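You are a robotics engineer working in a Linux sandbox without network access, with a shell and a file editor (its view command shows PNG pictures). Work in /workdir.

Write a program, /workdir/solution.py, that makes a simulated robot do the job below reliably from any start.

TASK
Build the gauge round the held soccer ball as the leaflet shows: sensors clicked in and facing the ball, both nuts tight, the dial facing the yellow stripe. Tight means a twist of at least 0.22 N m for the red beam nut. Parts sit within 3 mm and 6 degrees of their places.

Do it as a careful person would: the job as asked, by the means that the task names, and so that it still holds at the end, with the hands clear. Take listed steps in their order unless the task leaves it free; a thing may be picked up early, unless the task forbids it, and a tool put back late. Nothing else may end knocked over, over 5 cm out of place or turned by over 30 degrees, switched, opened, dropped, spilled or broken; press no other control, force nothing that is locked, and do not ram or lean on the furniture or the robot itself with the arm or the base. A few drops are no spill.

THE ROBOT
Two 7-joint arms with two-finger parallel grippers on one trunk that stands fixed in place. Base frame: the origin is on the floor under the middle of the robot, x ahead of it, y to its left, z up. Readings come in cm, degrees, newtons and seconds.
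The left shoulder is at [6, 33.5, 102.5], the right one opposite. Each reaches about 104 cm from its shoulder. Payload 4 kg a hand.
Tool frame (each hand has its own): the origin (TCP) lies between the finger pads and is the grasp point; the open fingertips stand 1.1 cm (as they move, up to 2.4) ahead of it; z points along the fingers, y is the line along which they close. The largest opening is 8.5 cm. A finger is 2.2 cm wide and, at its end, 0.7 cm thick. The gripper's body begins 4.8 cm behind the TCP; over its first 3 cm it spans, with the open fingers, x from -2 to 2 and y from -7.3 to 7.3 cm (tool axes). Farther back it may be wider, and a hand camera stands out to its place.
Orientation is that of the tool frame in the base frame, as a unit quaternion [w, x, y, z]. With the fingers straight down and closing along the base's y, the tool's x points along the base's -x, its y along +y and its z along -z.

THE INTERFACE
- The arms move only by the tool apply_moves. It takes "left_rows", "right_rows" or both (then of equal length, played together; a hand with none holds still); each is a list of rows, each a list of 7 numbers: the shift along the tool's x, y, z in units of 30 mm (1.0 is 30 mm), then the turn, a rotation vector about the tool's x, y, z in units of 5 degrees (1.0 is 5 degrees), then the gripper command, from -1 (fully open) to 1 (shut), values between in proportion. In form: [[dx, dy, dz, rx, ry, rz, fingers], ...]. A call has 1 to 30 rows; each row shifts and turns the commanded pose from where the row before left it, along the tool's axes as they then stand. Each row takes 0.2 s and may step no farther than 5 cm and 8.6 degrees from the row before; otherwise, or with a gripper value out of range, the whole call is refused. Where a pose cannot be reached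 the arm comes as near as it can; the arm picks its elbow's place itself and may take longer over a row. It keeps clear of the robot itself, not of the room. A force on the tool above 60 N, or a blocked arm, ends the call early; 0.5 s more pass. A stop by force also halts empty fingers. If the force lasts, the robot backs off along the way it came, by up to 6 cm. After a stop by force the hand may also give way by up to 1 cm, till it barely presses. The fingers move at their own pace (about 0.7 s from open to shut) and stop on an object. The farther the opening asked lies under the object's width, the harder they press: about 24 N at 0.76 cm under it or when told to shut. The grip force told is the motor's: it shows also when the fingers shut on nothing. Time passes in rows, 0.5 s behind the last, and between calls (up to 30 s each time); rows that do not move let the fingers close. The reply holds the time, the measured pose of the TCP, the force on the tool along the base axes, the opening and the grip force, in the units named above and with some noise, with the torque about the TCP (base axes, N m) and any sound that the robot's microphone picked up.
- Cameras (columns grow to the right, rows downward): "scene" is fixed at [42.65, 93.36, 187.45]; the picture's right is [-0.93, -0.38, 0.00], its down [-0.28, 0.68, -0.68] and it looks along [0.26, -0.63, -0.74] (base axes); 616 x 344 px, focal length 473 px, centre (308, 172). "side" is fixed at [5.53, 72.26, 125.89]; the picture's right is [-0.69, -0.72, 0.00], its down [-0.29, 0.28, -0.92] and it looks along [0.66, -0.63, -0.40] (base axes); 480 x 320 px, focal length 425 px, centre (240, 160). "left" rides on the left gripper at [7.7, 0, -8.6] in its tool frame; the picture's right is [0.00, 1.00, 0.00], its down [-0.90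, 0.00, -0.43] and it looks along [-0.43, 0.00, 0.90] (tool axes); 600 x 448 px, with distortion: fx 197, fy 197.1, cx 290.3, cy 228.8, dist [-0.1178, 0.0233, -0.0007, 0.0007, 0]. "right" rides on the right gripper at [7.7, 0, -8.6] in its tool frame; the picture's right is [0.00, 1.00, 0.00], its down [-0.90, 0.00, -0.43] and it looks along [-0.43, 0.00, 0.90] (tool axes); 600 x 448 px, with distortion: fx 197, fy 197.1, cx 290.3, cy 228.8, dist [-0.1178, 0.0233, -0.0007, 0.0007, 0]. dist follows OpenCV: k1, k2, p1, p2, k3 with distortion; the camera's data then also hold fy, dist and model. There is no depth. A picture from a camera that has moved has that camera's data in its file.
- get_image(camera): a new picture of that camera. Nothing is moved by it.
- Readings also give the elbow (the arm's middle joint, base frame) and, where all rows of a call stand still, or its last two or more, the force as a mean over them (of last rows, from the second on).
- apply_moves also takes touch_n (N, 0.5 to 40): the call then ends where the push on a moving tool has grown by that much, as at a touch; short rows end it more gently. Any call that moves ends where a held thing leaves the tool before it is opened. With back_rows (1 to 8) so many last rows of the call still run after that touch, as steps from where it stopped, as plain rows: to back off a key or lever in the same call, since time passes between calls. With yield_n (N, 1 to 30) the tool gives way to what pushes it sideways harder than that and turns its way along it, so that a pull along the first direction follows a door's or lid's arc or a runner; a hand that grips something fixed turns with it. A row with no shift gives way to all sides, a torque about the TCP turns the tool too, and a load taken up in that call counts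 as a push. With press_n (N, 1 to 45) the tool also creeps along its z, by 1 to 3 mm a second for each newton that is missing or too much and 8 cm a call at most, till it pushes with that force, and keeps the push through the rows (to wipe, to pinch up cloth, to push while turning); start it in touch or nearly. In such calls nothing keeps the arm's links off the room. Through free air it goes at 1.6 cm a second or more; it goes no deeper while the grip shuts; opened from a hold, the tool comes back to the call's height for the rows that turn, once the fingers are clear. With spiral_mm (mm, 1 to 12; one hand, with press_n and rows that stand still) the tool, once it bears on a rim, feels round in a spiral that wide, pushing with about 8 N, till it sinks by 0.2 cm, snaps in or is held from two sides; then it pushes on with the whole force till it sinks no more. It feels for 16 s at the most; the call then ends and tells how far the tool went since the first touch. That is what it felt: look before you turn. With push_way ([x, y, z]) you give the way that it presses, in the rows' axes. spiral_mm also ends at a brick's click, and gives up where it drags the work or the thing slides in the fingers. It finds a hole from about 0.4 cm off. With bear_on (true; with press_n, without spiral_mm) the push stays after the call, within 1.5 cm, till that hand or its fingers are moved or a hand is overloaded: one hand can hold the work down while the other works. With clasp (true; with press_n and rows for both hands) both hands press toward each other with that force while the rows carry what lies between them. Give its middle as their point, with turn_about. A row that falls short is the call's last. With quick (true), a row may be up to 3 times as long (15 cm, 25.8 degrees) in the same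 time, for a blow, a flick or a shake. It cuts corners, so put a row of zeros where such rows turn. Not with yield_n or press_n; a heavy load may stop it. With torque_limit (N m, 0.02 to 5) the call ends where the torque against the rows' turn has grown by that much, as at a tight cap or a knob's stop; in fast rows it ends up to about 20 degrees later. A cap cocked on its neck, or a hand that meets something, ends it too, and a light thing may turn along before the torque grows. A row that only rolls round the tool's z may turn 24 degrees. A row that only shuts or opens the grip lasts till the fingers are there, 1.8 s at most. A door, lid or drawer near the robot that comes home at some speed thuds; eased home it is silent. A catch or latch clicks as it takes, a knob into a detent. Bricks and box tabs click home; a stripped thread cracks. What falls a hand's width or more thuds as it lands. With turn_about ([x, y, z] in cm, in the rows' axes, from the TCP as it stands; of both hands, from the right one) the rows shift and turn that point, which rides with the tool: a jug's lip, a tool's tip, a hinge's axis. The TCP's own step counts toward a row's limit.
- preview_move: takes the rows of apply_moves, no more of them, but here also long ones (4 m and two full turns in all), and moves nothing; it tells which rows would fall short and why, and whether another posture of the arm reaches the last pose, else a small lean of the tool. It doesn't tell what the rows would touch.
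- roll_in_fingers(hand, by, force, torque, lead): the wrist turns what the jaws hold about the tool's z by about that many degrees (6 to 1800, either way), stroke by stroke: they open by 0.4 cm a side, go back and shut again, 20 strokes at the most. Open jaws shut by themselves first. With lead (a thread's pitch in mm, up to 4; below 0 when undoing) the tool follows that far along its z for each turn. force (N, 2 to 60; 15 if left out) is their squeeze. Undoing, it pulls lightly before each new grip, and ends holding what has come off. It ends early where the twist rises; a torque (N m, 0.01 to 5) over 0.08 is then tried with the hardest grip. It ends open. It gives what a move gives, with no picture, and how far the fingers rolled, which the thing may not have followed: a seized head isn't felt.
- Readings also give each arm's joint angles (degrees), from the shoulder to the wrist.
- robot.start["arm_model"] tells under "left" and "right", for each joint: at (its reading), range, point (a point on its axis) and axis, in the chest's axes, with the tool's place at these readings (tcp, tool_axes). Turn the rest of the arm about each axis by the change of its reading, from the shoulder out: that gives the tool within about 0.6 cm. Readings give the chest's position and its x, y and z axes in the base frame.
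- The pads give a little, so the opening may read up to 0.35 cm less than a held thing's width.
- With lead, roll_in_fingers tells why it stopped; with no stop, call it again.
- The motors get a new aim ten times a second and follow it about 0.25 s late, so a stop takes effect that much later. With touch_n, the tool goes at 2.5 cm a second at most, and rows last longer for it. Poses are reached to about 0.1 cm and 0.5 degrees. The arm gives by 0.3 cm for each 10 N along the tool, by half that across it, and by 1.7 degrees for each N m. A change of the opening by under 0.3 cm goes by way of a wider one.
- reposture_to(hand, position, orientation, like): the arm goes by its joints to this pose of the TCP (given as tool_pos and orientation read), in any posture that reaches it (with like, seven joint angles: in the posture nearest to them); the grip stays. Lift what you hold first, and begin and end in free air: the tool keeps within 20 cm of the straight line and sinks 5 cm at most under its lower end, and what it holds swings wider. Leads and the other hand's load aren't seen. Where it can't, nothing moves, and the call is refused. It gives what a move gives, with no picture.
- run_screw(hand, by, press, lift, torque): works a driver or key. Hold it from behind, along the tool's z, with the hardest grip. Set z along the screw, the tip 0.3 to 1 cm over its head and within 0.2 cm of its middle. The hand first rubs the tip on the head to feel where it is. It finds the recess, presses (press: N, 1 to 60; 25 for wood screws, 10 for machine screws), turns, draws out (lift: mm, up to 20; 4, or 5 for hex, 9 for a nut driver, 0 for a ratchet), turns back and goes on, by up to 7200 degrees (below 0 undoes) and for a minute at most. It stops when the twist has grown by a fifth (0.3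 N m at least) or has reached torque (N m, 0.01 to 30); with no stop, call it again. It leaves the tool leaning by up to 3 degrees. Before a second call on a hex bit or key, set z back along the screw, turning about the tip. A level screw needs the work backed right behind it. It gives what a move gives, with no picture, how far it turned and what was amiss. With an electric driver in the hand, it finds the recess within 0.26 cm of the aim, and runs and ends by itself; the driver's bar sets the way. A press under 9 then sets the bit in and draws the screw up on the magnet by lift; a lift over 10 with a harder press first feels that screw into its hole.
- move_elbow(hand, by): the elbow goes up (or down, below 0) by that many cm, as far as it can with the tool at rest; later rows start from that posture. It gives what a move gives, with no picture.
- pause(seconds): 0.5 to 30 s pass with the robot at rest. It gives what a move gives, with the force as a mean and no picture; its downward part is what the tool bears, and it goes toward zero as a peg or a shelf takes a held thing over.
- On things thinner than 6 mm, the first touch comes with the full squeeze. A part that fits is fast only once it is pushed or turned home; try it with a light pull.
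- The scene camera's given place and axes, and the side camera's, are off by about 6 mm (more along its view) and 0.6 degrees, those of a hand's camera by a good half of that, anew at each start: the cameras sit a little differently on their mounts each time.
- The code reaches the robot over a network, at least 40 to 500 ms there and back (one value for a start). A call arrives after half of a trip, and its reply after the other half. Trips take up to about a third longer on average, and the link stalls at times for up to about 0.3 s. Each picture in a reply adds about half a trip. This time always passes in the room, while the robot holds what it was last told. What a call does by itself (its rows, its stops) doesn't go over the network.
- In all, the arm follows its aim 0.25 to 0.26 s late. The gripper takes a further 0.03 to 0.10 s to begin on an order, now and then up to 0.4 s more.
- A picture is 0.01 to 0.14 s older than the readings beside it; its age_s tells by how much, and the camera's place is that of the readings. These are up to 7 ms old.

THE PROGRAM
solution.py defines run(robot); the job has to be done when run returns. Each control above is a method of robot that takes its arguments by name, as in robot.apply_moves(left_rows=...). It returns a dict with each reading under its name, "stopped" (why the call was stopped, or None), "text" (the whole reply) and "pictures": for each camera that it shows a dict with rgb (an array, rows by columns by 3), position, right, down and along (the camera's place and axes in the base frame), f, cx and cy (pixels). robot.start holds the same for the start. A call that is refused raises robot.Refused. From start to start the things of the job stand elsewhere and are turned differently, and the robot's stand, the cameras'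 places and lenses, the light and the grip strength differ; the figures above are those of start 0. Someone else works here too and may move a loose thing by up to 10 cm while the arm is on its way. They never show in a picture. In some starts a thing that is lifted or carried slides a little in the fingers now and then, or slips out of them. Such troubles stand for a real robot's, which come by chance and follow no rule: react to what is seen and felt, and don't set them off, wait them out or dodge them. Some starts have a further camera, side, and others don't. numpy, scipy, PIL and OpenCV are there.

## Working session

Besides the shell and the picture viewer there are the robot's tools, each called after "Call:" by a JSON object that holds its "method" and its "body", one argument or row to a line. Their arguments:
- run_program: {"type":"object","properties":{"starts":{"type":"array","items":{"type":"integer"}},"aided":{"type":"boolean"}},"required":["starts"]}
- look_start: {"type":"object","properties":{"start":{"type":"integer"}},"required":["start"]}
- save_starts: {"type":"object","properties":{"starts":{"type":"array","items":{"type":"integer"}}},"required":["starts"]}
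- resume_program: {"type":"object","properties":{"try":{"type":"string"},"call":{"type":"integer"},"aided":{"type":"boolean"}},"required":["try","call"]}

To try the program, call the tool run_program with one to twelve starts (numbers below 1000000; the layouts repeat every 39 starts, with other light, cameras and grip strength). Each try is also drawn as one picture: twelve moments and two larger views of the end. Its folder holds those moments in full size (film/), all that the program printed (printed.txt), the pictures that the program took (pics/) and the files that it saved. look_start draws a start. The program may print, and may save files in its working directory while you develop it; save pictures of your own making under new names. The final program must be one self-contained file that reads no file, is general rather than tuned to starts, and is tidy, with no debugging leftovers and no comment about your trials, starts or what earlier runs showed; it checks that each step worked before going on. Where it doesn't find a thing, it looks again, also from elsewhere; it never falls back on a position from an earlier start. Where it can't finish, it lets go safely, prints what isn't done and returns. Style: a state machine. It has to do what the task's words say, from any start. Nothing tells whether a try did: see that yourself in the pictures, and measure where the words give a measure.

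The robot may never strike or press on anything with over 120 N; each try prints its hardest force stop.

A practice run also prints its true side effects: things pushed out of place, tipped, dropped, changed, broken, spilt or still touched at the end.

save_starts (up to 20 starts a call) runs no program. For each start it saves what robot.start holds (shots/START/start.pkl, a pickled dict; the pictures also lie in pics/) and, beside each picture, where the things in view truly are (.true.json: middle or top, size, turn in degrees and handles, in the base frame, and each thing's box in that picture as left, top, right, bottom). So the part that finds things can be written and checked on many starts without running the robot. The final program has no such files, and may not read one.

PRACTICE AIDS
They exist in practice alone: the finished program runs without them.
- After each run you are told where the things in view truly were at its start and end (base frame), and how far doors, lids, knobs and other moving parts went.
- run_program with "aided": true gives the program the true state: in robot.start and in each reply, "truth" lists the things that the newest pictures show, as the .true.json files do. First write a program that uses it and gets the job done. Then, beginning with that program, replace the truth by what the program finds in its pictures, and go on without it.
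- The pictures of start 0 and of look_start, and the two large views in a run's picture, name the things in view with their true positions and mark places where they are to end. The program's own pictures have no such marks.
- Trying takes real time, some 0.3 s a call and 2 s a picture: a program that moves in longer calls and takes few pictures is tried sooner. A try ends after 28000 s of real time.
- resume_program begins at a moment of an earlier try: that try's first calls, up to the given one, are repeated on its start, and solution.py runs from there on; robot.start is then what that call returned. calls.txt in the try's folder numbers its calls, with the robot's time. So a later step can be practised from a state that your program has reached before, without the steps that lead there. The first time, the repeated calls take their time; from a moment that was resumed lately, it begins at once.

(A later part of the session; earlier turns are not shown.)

Call:
{"method": "run_program", "body": {
  "starts": [130,131,132,133,134,135,136,137,138,139]
}}

```text
start 130: the program ran to its end; ended at 1577 s after 625 calls; force stops 0; side effects: none; picture: runs/037_start130/film.png
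truly, at the start (base frame, cm): profile post middle [68.6, 16.4, 75.5], turned -96.0 degrees; square spacer middle [82.0, -39.3, 77.0], turned -72.0 degrees; sensor carrier middle [66.5, -37.8, 75.3], turned -105.0 degrees; profile post middle [71.3, 22.8, 75.5], turned -89.0 degrees; square spacer middle [74.2, -40.2, 77.0], turned -119.0 degrees; sensor carrier middle [68.9, -54.7, 75.3], turned -105.0 degrees; gauge beam middle [77.8, 36.6, 74.8], turned -21.0 degrees; gauge bush middle [57.8, 0.1, 75.2], turned -111.0 degrees; dial gauge middle [57.2, -55.4, 80.4], turned -94.0 degrees; distance sensor middle [58.1, -43.3, 79.3], turned -94.0 degrees; red beam nut middle [57.4, 9.7, 74.9], turned -88.0 degrees; distance sensor middle [57.7, -48.8, 79.3], turned -94.0 degrees; red beam nut middle [56.9, -33.8, 74.9], turned -73.0 degrees; soccer ball middle [71.8, -9.8, 90.1], turned 150.0 degrees
truly, at the end (base frame, cm): profile post middle [71.8, -27.3, 90.5], turned -90.0 degrees; square spacer middle [71.8, 7.7, 83.2], turned -90.0 degrees; sensor carrier middle [71.8, -25.5, 87.5], turned 90.0 degrees; profile post middle [71.8, 7.7, 90.5], turned -90.0 degrees; square spacer middle [71.8, -27.3, 83.2], turned -90.0 degrees; sensor carrier middle [71.7, 5.9, 87.5], turned -90.0 degrees; gauge beam middle [71.8, -9.8, 103.8], turned -90.0 degrees; gauge bush middle [71.8, -9.7, 104.4], turned -119.0 degrees; dial gauge middle [71.7, -9.7, 107.0], turned -90.0 degrees; distance sensor middle [71.8, -22.9, 89.8], turned 92.0 degrees; red beam nut middle [71.8, 7.6, 105.5], turned -21.0 degrees; distance sensor middle [71.7, 3.3, 89.8], turned -91.0 degrees; red beam nut middle [71.8, -27.3, 105.5], turned -139.0 degrees; gauge block middle [57.7, -49.3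, 76.1], turned -94.0 degrees
left carrier: something has been moved
The gauge is built.

start 131: the program ran to its end; ended at 1525 s after 591 calls; force stops 0; side effects: none; picture: runs/037_start131/film.png
truly, at the start (base frame, cm): profile post middle [72.8, 19.5, 75.5], turned -93.0 degrees; square spacer middle [86.0, -32.2, 77.0], turned -119.0 degrees; sensor carrier middle [64.4, -39.8, 75.3], turned -94.0 degrees; profile post middle [74.2, 25.0, 75.5], turned -90.0 degrees; square spacer middle [71.4, -45.8, 77.0], turned -91.0 degrees; sensor carrier middle [70.0, -55.8, 75.3], turned -80.0 degrees; gauge beam middle [76.9, 33.2, 74.8], turned 10.0 degrees; gauge bush middle [60.2, -10.5, 75.2], turned -99.0 degrees; dial gauge middle [56.7, -54.6, 80.4], turned -87.0 degrees; distance sensor middle [56.0, -42.6, 79.3], turned -87.0 degrees; red beam nut middle [56.5, 10.8, 74.9], turned -79.0 degrees; distance sensor middle [56.3, -48.1, 79.3], turned -87.0 degrees; red beam nut middle [58.3, -32.9, 74.9], turned -82.0 degrees; soccer ball middle [71.8, -9.8, 90.1], turned 150.0 degrees
truly, at the end (base frame, cm): profile post middle [71.8, -27.3, 90.5], turned -91.0 degrees; square spacer middle [71.8, -27.3, 83.2], turned 180.0 degrees; sensor carrier middle [71.8, 5.9, 87.5], turned -91.0 degrees; profile post middle [71.8, 7.7, 90.5], turned -91.0 degrees; square spacer middle [71.8, 7.7, 83.2], turned -90.0 degrees; sensor carrier middle [71.8, -25.5, 87.5], turned 89.0 degrees; gauge beam middle [71.8, -9.8, 103.8], turned -90.0 degrees; gauge bush middle [71.7, -9.8, 104.4], turned -105.0 degrees; dial gauge middle [71.7, -9.8, 107.0], turned -90.0 degrees; distance sensor middle [71.7, 3.3, 89.8], turned -91.0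 degrees; red beam nut middle [71.8, 7.7, 105.5], turned -153.0 degrees; distance sensor middle [71.8, -22.9, 89.8], turned 91.0 degrees; red beam nut middle [71.8, -27.3, 105.5], turned -163.0 degrees; gauge block middle [56.4, -48.6, 76.1], turned -87.0 degrees
left carrier: stopped in row 11 (left hand): the held thing left the tool; the commanded pose is now the measured one
right sensor: stopped in row 1 (right hand): the held thing left the tool; the commanded pose is now the measured one
The gauge is built.

start 132: the program ran to its end; ended at 1356 s after 512 calls; force stops 0; side effects: none; picture: runs/037_start132/film.png
truly, at the start (base frame, cm): profile post middle [69.7, 15.4, 75.5], turned -90.0 degrees; square spacer middle [74.6, -39.5, 77.0], turned -101.0 degrees; sensor carrier middle [67.3, -38.7, 75.3], turned -98.0 degrees; profile post middle [78.0, 23.1, 75.5], turned -97.0 degrees; square spacer middle [83.0, -48.8, 77.0], turned -113.0 degrees; sensor carrier middle [67.5, -49.5, 75.3], turned -90.0 degrees; gauge beam middle [77.0, 30.6, 74.8], turned -2.0 degrees; gauge bush middle [60.4, -5.2, 75.2], turned -87.0 degrees; dial gauge middle [58.3, -54.4, 80.4], turned -95.0 degrees; distance sensor middle [59.5, -42.3, 79.3], turned -95.0 degrees; red beam nut middle [60.8, 10.2, 74.9], turned -94.0 degrees; distance sensor middle [58.9, -47.8, 79.3], turned -95.0 degrees; red beam nut middle [57.1, -30.1, 74.9], turned -78.0 degrees; soccer ball middle [71.8, -9.8, 90.1], turned 150.0 degrees; gauge block middle [58.9, -48.3, 76.1], turned -95.0 degrees
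truly, at the end (base frame, cm): profile post middle [71.8, -27.3, 90.5], turned -91.0 degrees; square spacer middle [71.8, -27.3, 83.2], turned -90.0 degrees; sensor carrier middle [71.8, 5.9, 87.5], turned -91.0 degrees; profile post middle [71.8, 7.7, 90.5], turned -91.0 degrees; square spacer middle [71.8, 7.7, 83.2], turned -90.0 degrees; sensor carrier middle [71.8, -25.5, 87.5], turned 89.0 degrees; gauge beam middle [71.8, -9.8, 103.8], turned -90.0 degrees; gauge bush middle [71.8, -9.8, 104.4], turned -76.0 degrees; dial gauge middle [71.8, -9.8, 107.0], turned -90.0 degrees; distance sensor middle [71.8, -22.9, 89.8], turned 91.0 degrees; red beam nut middle [71.8, 7.7, 105.5], turned -18.0 degrees; distance sensor middle [71.8, 3.3, 89.8], turned -91.0 degrees; red beam nut middle [71.8, -27.3, 105.5], turned -136.0 degrees; gauge block middle [58.9, -48.3, 76.1], turned -95.0 degrees
The gauge is built.

start 133: the program ran to its end; ended at 1249 s after 541 calls; force stops 0; side effects: none; picture: runs/037_start133/film.png
truly, at the start (base frame, cm): profile post middle [69.7, 18.7, 75.5], turned -87.0 degrees; square spacer middle [83.2, -34.2, 77.0], turned -77.0 degrees; sensor carrier middle [66.6, -39.1, 75.3], turned -112.0 degrees; profile post middle [73.4, 24.7, 75.5], turned -92.0 degrees; square spacer middle [87.0, -47.6, 77.0], turned -74.0 degrees; sensor carrier middle [71.3, -54.2, 75.3], turned -70.0 degrees; gauge beam middle [77.3, 36.7, 74.8], turned -20.0 degrees; gauge bush middle [57.0, 1.4, 75.2], turned -107.0 degrees; dial gauge middle [55.9, -48.6, 80.4], turned -93.0 degrees; distance sensor middle [56.6, -36.5, 79.3], turned -93.0 degrees; red beam nut middle [56.8, 9.7, 74.9], turned -74.0 degrees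; distance sensor middle [56.3, -42.0, 79.3], turned -93.0 degrees; red beam nut middle [56.2, -29.1, 74.9], turned -94.0 degrees; soccer ball middle [71.8, -9.8, 90.1], turned 150.0 degrees; gauge block middle [56.3, -42.5, 76.1], turned -93.0 degrees
truly, at the end (base frame, cm): profile post middle [71.8, -27.3, 90.5], turned -90.0 degrees; square spacer middle [71.8, -27.4, 83.2], turned -90.0 degrees; sensor carrier middle [71.8, 5.9, 87.5], turned -91.0 degrees; profile post middle [71.8, 7.7, 90.5], turned -91.0 degrees; square spacer middle [71.8, 7.7, 83.2], turned -91.0 degrees; sensor carrier middle [71.8, -25.5, 87.5], turned 90.0 degrees; gauge beam middle [71.8, -9.7, 103.8], turned -90.0 degrees; gauge bush middle [71.7, -9.7, 104.4], turned -104.0 degrees; dial gauge middle [71.7, -9.8, 107.0], turned -90.0 degrees; distance sensor middle [71.8, -22.9, 89.8], turned 92.0 degrees; red beam nut middle [71.8, 7.7, 105.5], turned -74.0 degrees; distance sensor middle [71.7, 3.3, 89.8], turned -92.0 degrees; red beam nut middle [71.8, -27.3, 105.5], turned -147.0 degrees; gauge block middle [56.3, -42.5, 76.1], turned -93.0 degrees
The gauge is built.

start 134: the program ran to its end; ended at 1653 s after 711 calls; force stops 0; side effects: none; picture: runs/037_start134/film.png
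truly, at the start (base frame, cm): profile post middle [72.2, 18.9, 75.5], turned -91.0 degrees; square spacer middle [82.0, -34.7, 77.0], turned -123.0 degrees; sensor carrier middle [67.5, -37.9, 75.3], turned -82.0 degrees; profile post middle [78.0, 26.5, 75.5], turned -93.0 degrees; square spacer middle [83.7, -44.0, 77.0], turned -98.0 degrees; sensor carrier middle [67.1, -49.0, 75.3], turned -85.0 degrees; gauge beam middle [76.9, 33.5, 74.8], turned -3.0 degrees; gauge bush middle [55.6, 2.9, 75.2], turned -122.0 degrees; dial gauge middle [57.4, -55.1, 80.4], turned -97.0 degrees; distance sensor middle [58.9, -43.1, 79.3], turned -97.0 degrees; red beam nut middle [57.3, 11.6, 74.9], turned -79.0 degrees; distance sensor middle [58.2, -48.5, 79.3], turned -97.0 degrees; red beam nut middle [59.7, -30.7, 74.9], turned -113.0 degrees; soccer ball middle [71.8, -9.8, 90.1], turned 150.0 degrees; gauge block middle [58.1, -49.0, 76.1], turned -97.0 degrees
truly, at the end (base frame, cm): profile post middle [71.8, -27.3, 90.5], turned -91.0 degrees; square spacer middle [71.8, 7.7, 83.2], turned 180.0 degrees; sensor carrier middle [71.8, 5.9, 87.5], turned -91.0 degrees; profile post middle [71.8, 7.7, 90.5], turned -91.0 degrees; square spacer middle [71.8, -27.4, 83.2], turned -90.0 degrees; sensor carrier middle [71.8, -25.5, 87.5], turned 89.0 degrees; gauge beam middle [71.8, -9.8, 103.8], turned -90.0 degrees; gauge bush middle [71.8, -9.9, 104.4], turned -152.0 degrees; dial gauge middle [71.8, -9.9, 107.0], turned -90.0 degrees; distance sensor middle [71.8, -22.9, 89.8], turned 92.0 degrees; red beam nut middle [71.8, 7.7, 105.5], turned -29.0 degrees; distance sensor middle [71.8, 3.3, 89.8], turned -91.0 degrees; red beam nut middle [71.8, -27.3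, 105.5], turned 153.0 degrees; gauge block middle [58.1, -49.0, 76.1], turned -97.0 degrees
right post: the fingers met something on their way to it
left post: stopped in row 11 (left hand): the held thing left the tool; the commanded pose is now the measured one
beam: stopped in row 13 (left hand): the held thing left the tool; the commanded pose is now the measured one
beam: stopped in row 14 (left hand): the held thing left the tool; the commanded pose is now the measured one
The gauge is built.

start 135: the program ran to its end; ended at 1419 s after 640 calls; force stops 0; side effects: none; picture: runs/037_start135/film.png
truly, at the start (base frame, cm): profile post middle [76.9, 18.1, 75.5], turned -91.0 degrees; square spacer middle [82.6, -31.0, 77.0], turned -105.0 degrees; sensor carrier middle [65.4, -38.5, 75.3], turned -95.0 degrees; profile post middle [73.9, 24.6, 75.5], turned -88.0 degrees; square spacer middle [77.6, -49.6, 77.0], turned -59.0 degrees; sensor carrier middle [69.2, -55.8, 75.3], turned -111.0 degrees; gauge beam middle [74.2, 32.2, 74.8], turned -2.0 degrees; gauge bush middle [55.8, 1.0, 75.2], turned -55.0 degrees; dial gauge middle [56.4, -53.5, 80.4], turned -92.0 degrees; distance sensor middle [56.9, -41.4, 79.3], turned -92.0 degrees; red beam nut middle [55.1, 12.3, 74.9], turned -97.0 degrees; distance sensor middle [56.7, -46.9, 79.3], turned -92.0 degrees; red beam nut middle [58.3, -30.4, 74.9], turned -76.0 degrees; soccer ball middle [71.8, -9.8, 90.1], turned 150.0 degrees; gauge block middle [56.7, -47.4, 76.1], turned -92.0 degrees
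truly, at the end (base frame, cm): profile post middle [71.8, -27.3, 90.5], turned -90.0 degrees; square spacer middle [71.8, 7.7, 83.2], turned 180.0 degrees; sensor carrier middle [71.7, 5.9, 87.5], turned -91.0 degrees; profile post middle [71.8, 7.7, 90.5], turned -91.0 degrees; square spacer middle [71.8, -27.4, 83.2], turned -90.0 degrees; sensor carrier middle [71.8, -25.5, 87.5], turned 90.0 degrees; gauge beam middle [71.8, -9.8, 103.8], turned -90.0 degrees; gauge bush middle [71.8, -9.7, 104.4], turned -101.0 degrees; dial gauge middle [71.8, -9.7, 107.0], turned -91.0 degrees; distance sensor middle [71.8, -22.9, 89.8], turned 91.0 degrees; red beam nut middle [71.8, 7.7, 105.5], turned -174.0 degrees; distance sensor middle [71.7, 3.3, 89.8], turned -92.0 degrees; red beam nut middle [71.8, -27.3, 105.5], turned -103.0 degrees; gauge block middle [56.6, -47.4, 76.1], turned -93.0 degrees
left spacer: the right arm finds no way to its next place
The gauge is built.

start 136: the program ran to its end; ended at 1368 s after 587 calls; force stops 0; side effects: none; picture: runs/037_start136/film.png
truly, at the start (base frame, cm): profile post middle [77.3, 17.9, 75.5], turned -82.0 degrees; square spacer middle [80.2, -39.5, 77.0], turned -87.0 degrees; sensor carrier middle [67.4, -39.6, 75.3], turned -92.0 degrees; profile post middle [72.1, 26.0, 75.5], turned -91.0 degrees; square spacer middle [74.7, -49.2, 77.0], turned -103.0 degrees; sensor carrier middle [67.7, -54.2, 75.3], turned -89.0 degrees; gauge beam middle [73.4, 32.8, 74.8], turned 5.0 degrees; gauge bush middle [58.7, -0.9, 75.2], turned -118.0 degrees; dial gauge middle [58.8, -53.4, 80.4], turned -93.0 degrees; distance sensor middle [59.4, -41.3, 79.3], turned -93.0 degrees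; red beam nut middle [56.6, 10.0, 74.9], turned -63.0 degrees; distance sensor middle [59.1, -46.8, 79.3], turned -93.0 degrees; red beam nut middle [56.3, -32.0, 74.9], turned -76.0 degrees; soccer ball middle [71.8, -9.8, 90.1], turned 150.0 degrees
truly, at the end (base frame, cm): profile post middle [71.8, -27.3, 90.5], turned -90.0 degrees; square spacer middle [71.8, -27.3, 83.2], turned -90.0 degrees; sensor carrier middle [71.8, 5.9, 87.5], turned -91.0 degrees; profile post middle [71.8, 7.7, 90.5], turned -91.0 degrees; square spacer middle [71.8, 7.7, 83.2], turned -90.0 degrees; sensor carrier middle [71.8, -25.5, 87.5], turned 90.0 degrees; gauge beam middle [71.7, -9.8, 103.8], turned -90.0 degrees; gauge bush middle [71.8, -9.8, 104.4], turned -125.0 degrees; dial gauge middle [71.8, -9.8, 107.0], turned -90.0 degrees; distance sensor middle [71.8, -22.9, 89.8], turned 90.0 degrees; red beam nut middle [71.8, 7.7, 105.5], turned -101.0 degrees; distance sensor middle [71.7, 3.3, 89.8], turned -92.0 degrees; red beam nut middle [71.8, -27.3, 105.5], turned -105.0 degrees; gauge block middle [59.1, -47.3, 76.1], turned -93.0 degrees
The gauge is built.

start 137: the program ran to its end; ended at 1274 s after 551 calls; force stops 0; side effects: none; picture: runs/037_start137/film.png
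truly, at the start (base frame, cm): profile post middle [72.0, 17.6, 75.5], turned -83.0 degrees; square spacer middle [83.9, -39.7, 77.0], turned -101.0 degrees; sensor carrier middle [65.1, -37.9, 75.3], turned -86.0 degrees; profile post middle [77.5, 25.0, 75.5], turned -87.0 degrees; square spacer middle [79.4, -48.5, 77.0], turned -103.0 degrees; sensor carrier middle [66.4, -51.3, 75.3], turned -74.0 degrees; gauge beam middle [72.7, 32.8, 74.8], turned -2.0 degrees; gauge bush middle [60.7, -0.2, 75.2], turned -75.0 degrees; dial gauge middle [56.1, -51.8, 80.4], turned -91.0 degrees; distance sensor middle [56.3, -39.7, 79.3], turned -91.0 degrees; red beam nut middle [56.8, 10.4, 74.9], turned -89.0 degrees; distance sensor middle [56.2, -45.2, 79.3], turned -91.0 degrees; red beam nut middle [59.5, -30.0, 74.9], turned -78.0 degrees; soccer ball middle [71.8, -9.8, 90.1], turned 150.0 degrees; gauge block middle [56.2, -45.7, 76.1], turned -91.0 degrees
truly, at the end (base frame, cm): profile post middle [71.8, -27.3, 90.5], turned -90.0 degrees; square spacer middle [71.8, -27.4, 83.2], turned -90.0 degrees; sensor carrier middle [71.8, 5.9, 87.5], turned -91.0 degrees; profile post middle [71.8, 7.7, 90.5], turned -91.0 degrees; square spacer middle [71.8, 7.7, 83.2], turned -90.0 degrees; sensor carrier middle [71.8, -25.5, 87.5], turned 90.0 degrees; gauge beam middle [71.8, -9.8, 103.8], turned -90.0 degrees; gauge bush middle [71.8, -9.7, 104.4], turned -75.0 degrees; dial gauge middle [71.8, -9.7, 107.0], turned -90.0 degrees; distance sensor middle [71.8, -22.9, 89.8], turned 91.0 degrees; red beam nut middle [71.8, 7.6, 105.5], turned -19.0 degrees; distance sensor middle [71.8, 3.3, 89.8], turned -92.0 degrees; red beam nut middle [71.8, -27.3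, 105.5], turned -103.0 degrees; gauge block middle [56.2, -45.7, 76.1], turned -91.0 degrees
The gauge is built.

start 138: the program ran to its end; ended at 1278 s after 523 calls; force stops 0; side effects: none; picture: runs/037_start138/film.png
truly, at the start (base frame, cm): profile post middle [74.0, 18.6, 75.5], turned -93.0 degrees; square spacer middle [80.9, -41.4, 77.0], turned -121.0 degrees; sensor carrier middle [68.2, -39.9, 75.3], turned -95.0 degrees; profile post middle [74.7, 24.2, 75.5], turned -90.0 degrees; square spacer middle [80.9, -49.3, 77.0], turned -112.0 degrees; sensor carrier middle [65.9, -54.2, 75.3], turned -86.0 degrees; gauge beam middle [77.3, 30.9, 74.8], turned -2.0 degrees; gauge bush middle [58.7, -1.9, 75.2], turned -75.0 degrees; dial gauge middle [58.2, -49.6, 80.4], turned -86.0 degrees; distance sensor middle [57.3, -37.5, 79.3], turned -86.0 degrees; red beam nut middle [57.3, 9.7, 74.9], turned -95.0 degrees; distance sensor middle [57.7, -43.0, 79.3], turned -86.0 degrees; red beam nut middle [58.0, -29.3, 74.9], turned -93.0 degrees; soccer ball middle [71.8, -9.8, 90.1], turned 150.0 degrees; gauge block middle [57.8, -43.5, 76.1], turned -86.0 degrees
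truly, at the end (base frame, cm): profile post middle [71.8, -27.3, 90.5], turned -90.0 degrees; square spacer middle [71.8, -27.3, 83.2], turned -90.0 degrees; sensor carrier middle [71.8, -25.5, 87.5], turned 90.0 degrees; profile post middle [71.8, 7.7, 90.5], turned -91.0 degrees; square spacer middle [71.8, 7.7, 83.2], turned -90.0 degrees; sensor carrier middle [71.8, 5.9, 87.5], turned -91.0 degrees; gauge beam middle [71.8, -9.8, 103.8], turned -90.0 degrees; gauge bush middle [71.8, -9.8, 104.4], turned -76.0 degrees; dial gauge middle [71.8, -9.7, 107.0], turned -91.0 degrees; distance sensor middle [71.8, -22.9, 89.8], turned 91.0 degrees; red beam nut middle [71.8, 7.7, 105.5], turned -161.0 degrees; distance sensor middle [71.8, 3.3, 89.8], turned -92.0 degrees; red beam nut middle [71.8, -27.3, 105.5], turned -138.0 degrees; gauge block middle [57.8, -43.5, 76.1], turned -86.0 degrees
The gauge is built.

start 139: the program ran to its end; ended at 1477 s after 681 calls; force stops 0; side effects: none; picture: runs/037_start139/film.png
truly, at the start (base frame, cm): profile post middle [74.6, 17.3, 75.5], turned -87.0 degrees; square spacer middle [78.2, -39.4, 77.0], turned -103.0 degrees; sensor carrier middle [64.8, -39.3, 75.3], turned -86.0 degrees; profile post middle [69.3, 27.0, 75.5], turned -81.0 degrees; square spacer middle [86.0, -36.7, 77.0], turned -80.0 degrees; sensor carrier middle [65.9, -55.2, 75.3], turned -107.0 degrees; gauge beam middle [72.0, 36.7, 74.8], turned 3.0 degrees; gauge bush middle [61.2, 2.9, 75.2], turned -93.0 degrees; dial gauge middle [56.5, -49.2, 80.4], turned -87.0 degrees; distance sensor middle [55.9, -37.1, 79.3], turned -87.0 degrees; red beam nut middle [57.1, 10.4, 74.9], turned -70.0 degrees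; distance sensor middle [56.2, -42.6, 79.3], turned -87.0 degrees; red beam nut middle [57.4, -29.7, 74.9], turned -87.0 degrees; soccer ball middle [71.8, -9.8, 90.1], turned 150.0 degrees; gauge block middle [56.2, -43.1, 76.1], turned -87.0 degrees
truly, at the end (base frame, cm): profile post middle [71.8, -27.3, 90.5], turned -91.0 degrees; square spacer middle [71.8, -27.3, 83.2], turned -90.0 degrees; sensor carrier middle [71.8, -25.5, 87.5], turned 89.0 degrees; profile post middle [71.8, 7.7, 90.5], turned -90.0 degrees; square spacer middle [71.8, 7.7, 83.2], turned -90.0 degrees; sensor carrier middle [71.8, 5.9, 87.5], turned -90.0 degrees; gauge beam middle [71.8, -9.8, 103.8], turned -90.0 degrees; gauge bush middle [71.8, -9.7, 104.4], turned -95.0 degrees; dial gauge middle [71.8, -9.7, 107.0], turned -90.0 degrees; distance sensor middle [71.8, -22.9, 89.8], turned 91.0 degrees; red beam nut middle [71.8, 7.7, 105.5], turned -103.0 degrees; distance sensor middle [71.8, 3.3, 89.8], turned -92.0 degrees; red beam nut middle [71.8, -27.3, 105.5], turned -133.0 degrees; gauge block middle [56.2, -43.1, 76.1], turned -87.0 degrees
left post: stopped in row 21 (left hand): the held thing left the tool; the commanded pose is now the measured one
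left post: something has been moved
The gauge is built.
```

View /workdir/runs/037_start134/film.png

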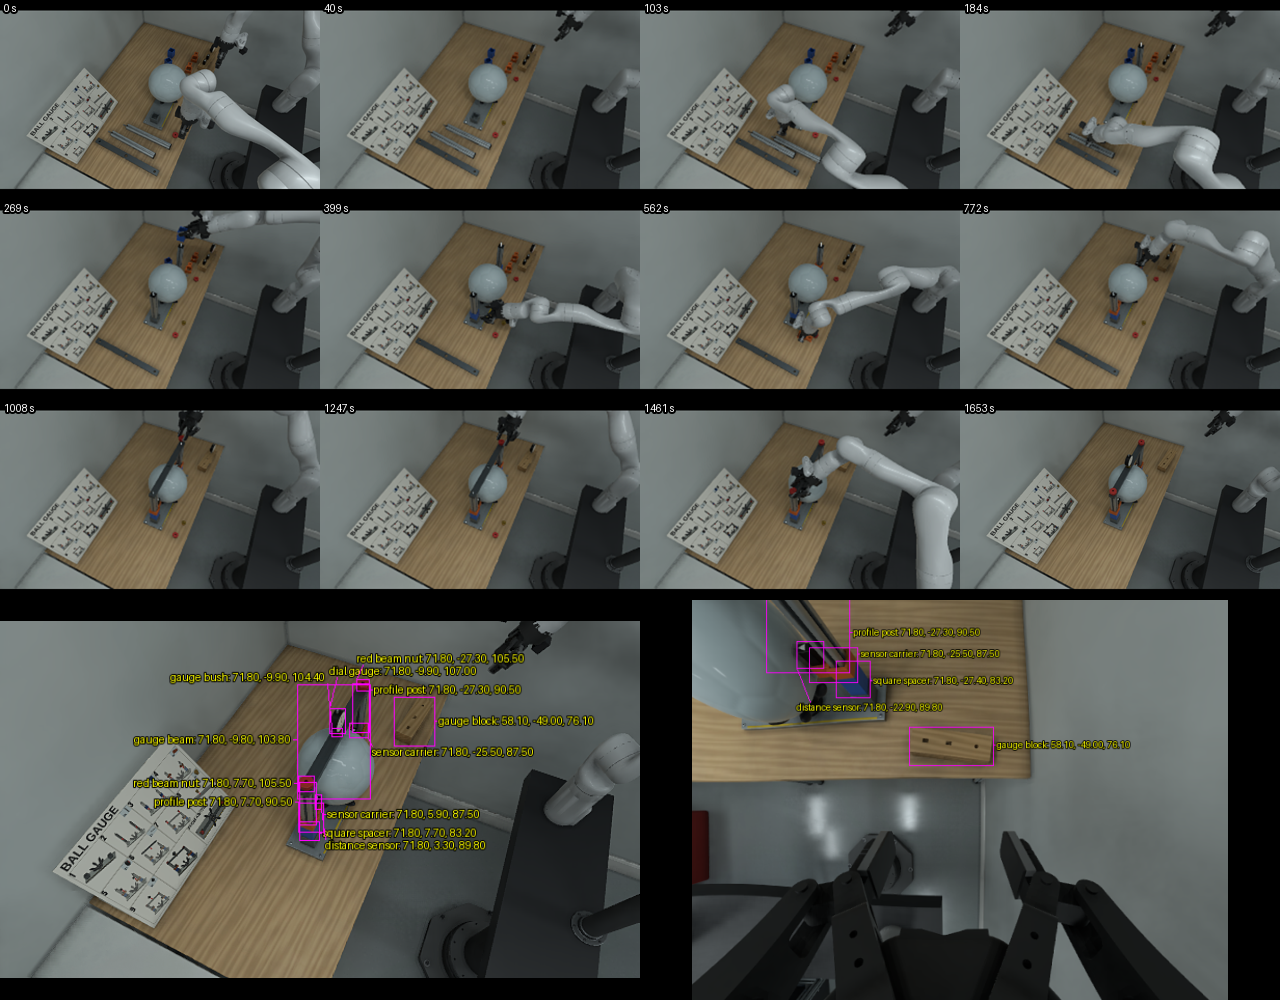

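```bash
cd /workdir; ls runs/037_start134 runs/037_start134/film; cmp solution.py sol_037.py && echo same; head -5 runs/037_start134/calls.txt | cut -c1-400; for s in 130 131 132 133 134 135 136 137 138 139; do echo "$s: $(grep -ci 'thud' runs/037_start$s/calls.txt) thud, $(grep -ci 'click' runs/037_start$s/calls.txt) click, $(grep -ci 'crack' runs/037_start$s/calls.txt) crack"; done
```

```text
runs/037_start134:
calls.txt
film
film.png
pics
printed.txt
solution.py

runs/037_start134/film:
00_0s.png
01_40s.png
02_103s.png
03_184s.png
04_269s.png
05_399s.png
06_562s.png
07_772s.png
08_1008s.png
09_1247s.png
10_1461s.png
11_1653s.png
same
1 0.2 s preview_move
2 7.0 s apply_moves
3 7.2 s get_image
4 7.6 s preview_move
5 10.1 s apply_moves
130: 0 thud, 0 click, 0 crack
131: 0 thud, 0 click, 0 crack
132: 0 thud, 0 click, 0 crack
133: 0 thud, 0 click, 0 crack
134: 0 thud, 0 click, 0 crack
135: 0 thud, 0 click, 0 crack
136: 0 thud, 0 click, 0 crack
137: 0 thud, 0 click, 0 crack
138: 0 thud, 0 click, 0 crack
139: 0 thud, 0 click, 0 crack
```

```bash
cd /workdir && python3 - <<'E'
import glob,cv2,numpy as np
ims=[];faces=[]
for s in range(130,140):
    f=sorted(glob.glob(f'runs/037_start{s}/film/*.png'))[-1]
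    im=cv2.resize(cv2.imread(f),(462,258)); cv2.putText(im,str(s),(5,20),0,0.7,(0,255,255),2); ims.append(im)
    p=sorted(glob.glob(f'runs/037_start{s}/pics/*.png'))[-1]
    im=cv2.imread(p); im=cv2.resize(im[40:298,150:450],(300,258)); faces.append(im)
rows=[np.hstack([ims[i],faces[i],ims[i+1],faces[i+1]]) for i in range(0,10,2)]
cv2.imwrite('/tmp/ends037.png',np.vstack(rows))
E
```

```text
(no output)
```

View /tmp/ends037.png

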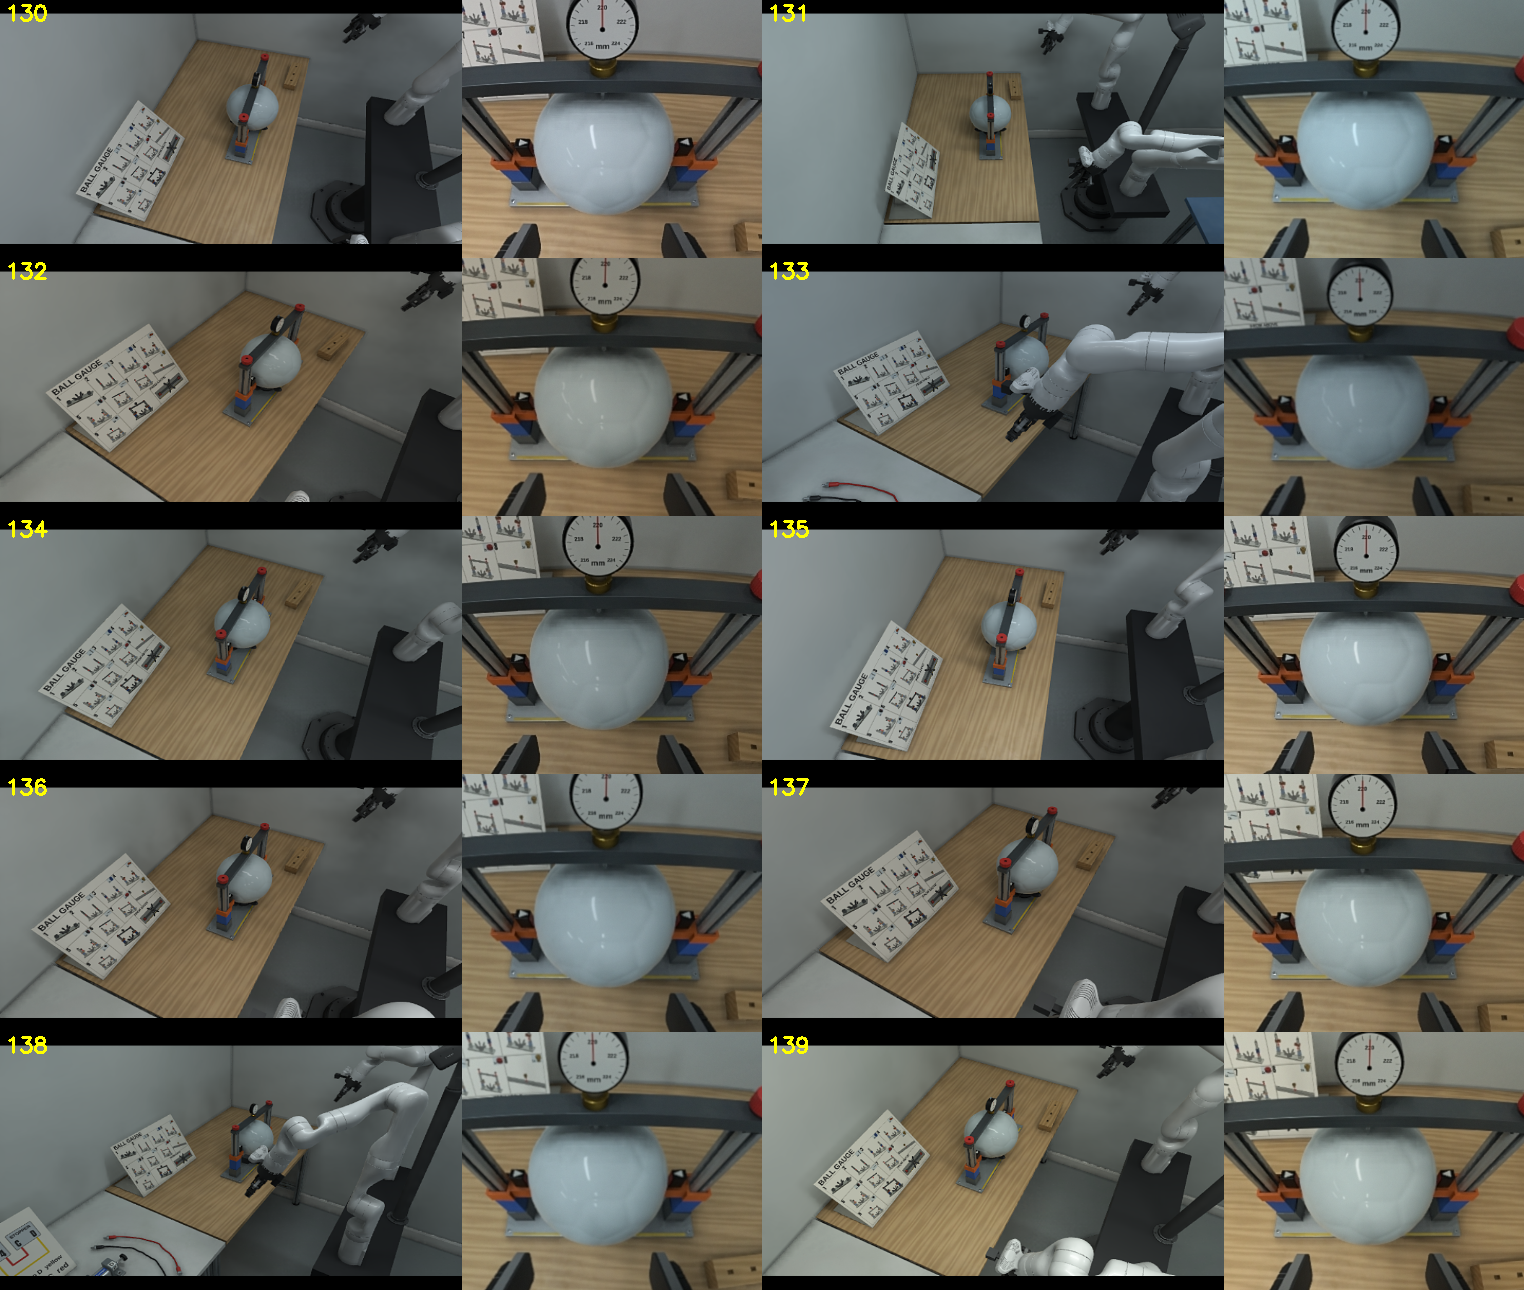

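```bash
cd /workdir && cmp solution.py runs/037_start139/solution.py && echo "identical to the file that was run"; sed -n 1,30p solution.py; echo ...; echo "file access / debug:"; grep -nE "\bopen\(|pickle|imread|imwrite|np\.(load|save)|truth|DEV|LOG|# dev|TODO|breakpoint" solution.py; echo "prints:"; grep -n "print(" solution.py; echo "words about trials:"; grep -niE "trial|earlier|practice|start [0-9]|\bruns?\b.*(show|fail)|debug" solution.py; echo "fixed furniture:"; grep -nE "^(BENCH_|NEXT_TABLE|FURNITURE|NUT_TORQUE)" solution.py; grep -n -A6 "def twist" solution.py; cat runs/037_start13*/printed.txt | sort | uniq -c
```

```text
identical to the file that was run
"""Builds the ball gauge round the held soccer ball, in the order of the leaflet.

Lengths are in cm, forces in N and angles in degrees unless a name says otherwise.
A pose is a 4 x 4 matrix that takes a part's or a tool's own axes to the base frame.
"""
import copy
import functools
import itertools
import math

import cv2
import numpy as np
from scipy.spatial.transform import Rotation

cv2.setNumThreads(1)
DICE = np.random.default_rng(1)

# --------------------------------------------------------------------------- poses

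UP = np.array([0.0, 0.0, 1.0])


def shift(x=0.0, y=0.0, z=0.0):
    pose = np.eye(4)
    pose[:3, 3] = x, y, z
    return pose


def turn(x=0.0, y=0.0, z=0.0):
    """The pose that turns about the rotation vector (x, y, z)."""
...
file access / debug:
prints:
2287:                print(f"{self.step.name if self.step else 'survey'}: {trouble}")
2875:            print(f"letting go: {trouble}")
2884:                print(f"parking: {trouble}")
2886:        print("Not done: " + ", ".join(undone) if undone else "The gauge is built.")
words about trials:
fixed furniture:
664:BENCH_TOP = 74.0
665:BENCH_FRONT, BENCH_BACK, BENCH_RIGHT, BENCH_LEFT = 51.0, 96.0, -70.0, 50.0
668:NEXT_TABLE = box(BENCH_FRONT, 130, BENCH_LEFT + 3, 150, BENCH_TOP, BENCH_TOP + 6)      # with the things on it
670:FURNITURE = [BENCH, WALL, NEXT_TABLE, TRUNK]
2235:NUT_TORQUE = 0.35           # N m
2009:    def twist(self, axis):
2010-        """The torque on the tool about an upright axis through a point, in N m."""
2011-        lever = (self.tool[:3, 3] - axis) / 100
2012-        return (self.reading("wrist_torque") + np.cross(lever, self.reading("wrist_force")))[2]
2013-
2014-    def balls(self):
2015-        """The hand and its load as balls in tool axes."""
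     10 The gauge is built.
      1 beam: stopped in row 13 (left hand): the held thing left the tool; the commanded pose is now the measured one
      1 beam: stopped in row 14 (left hand): the held thing left the tool; the commanded pose is now the measured one
      1 left carrier: something has been moved
      1 left carrier: stopped in row 11 (left hand): the held thing left the tool; the commanded pose is now the measured one
      1 left post: something has been moved
      1 left post: stopped in row 11 (left hand): the held thing left the tool; the commanded pose is now the measured one
      1 left post: stopped in row 21 (left hand): the held thing left the tool; the commanded pose is now the measured one
      1 left spacer: the right arm finds no way to its next place
      1 right post: the fingers met something on their way to it
      1 right sensor: stopped in row 1 (right hand): the held thing left the tool; the commanded pose is now the measured one
```

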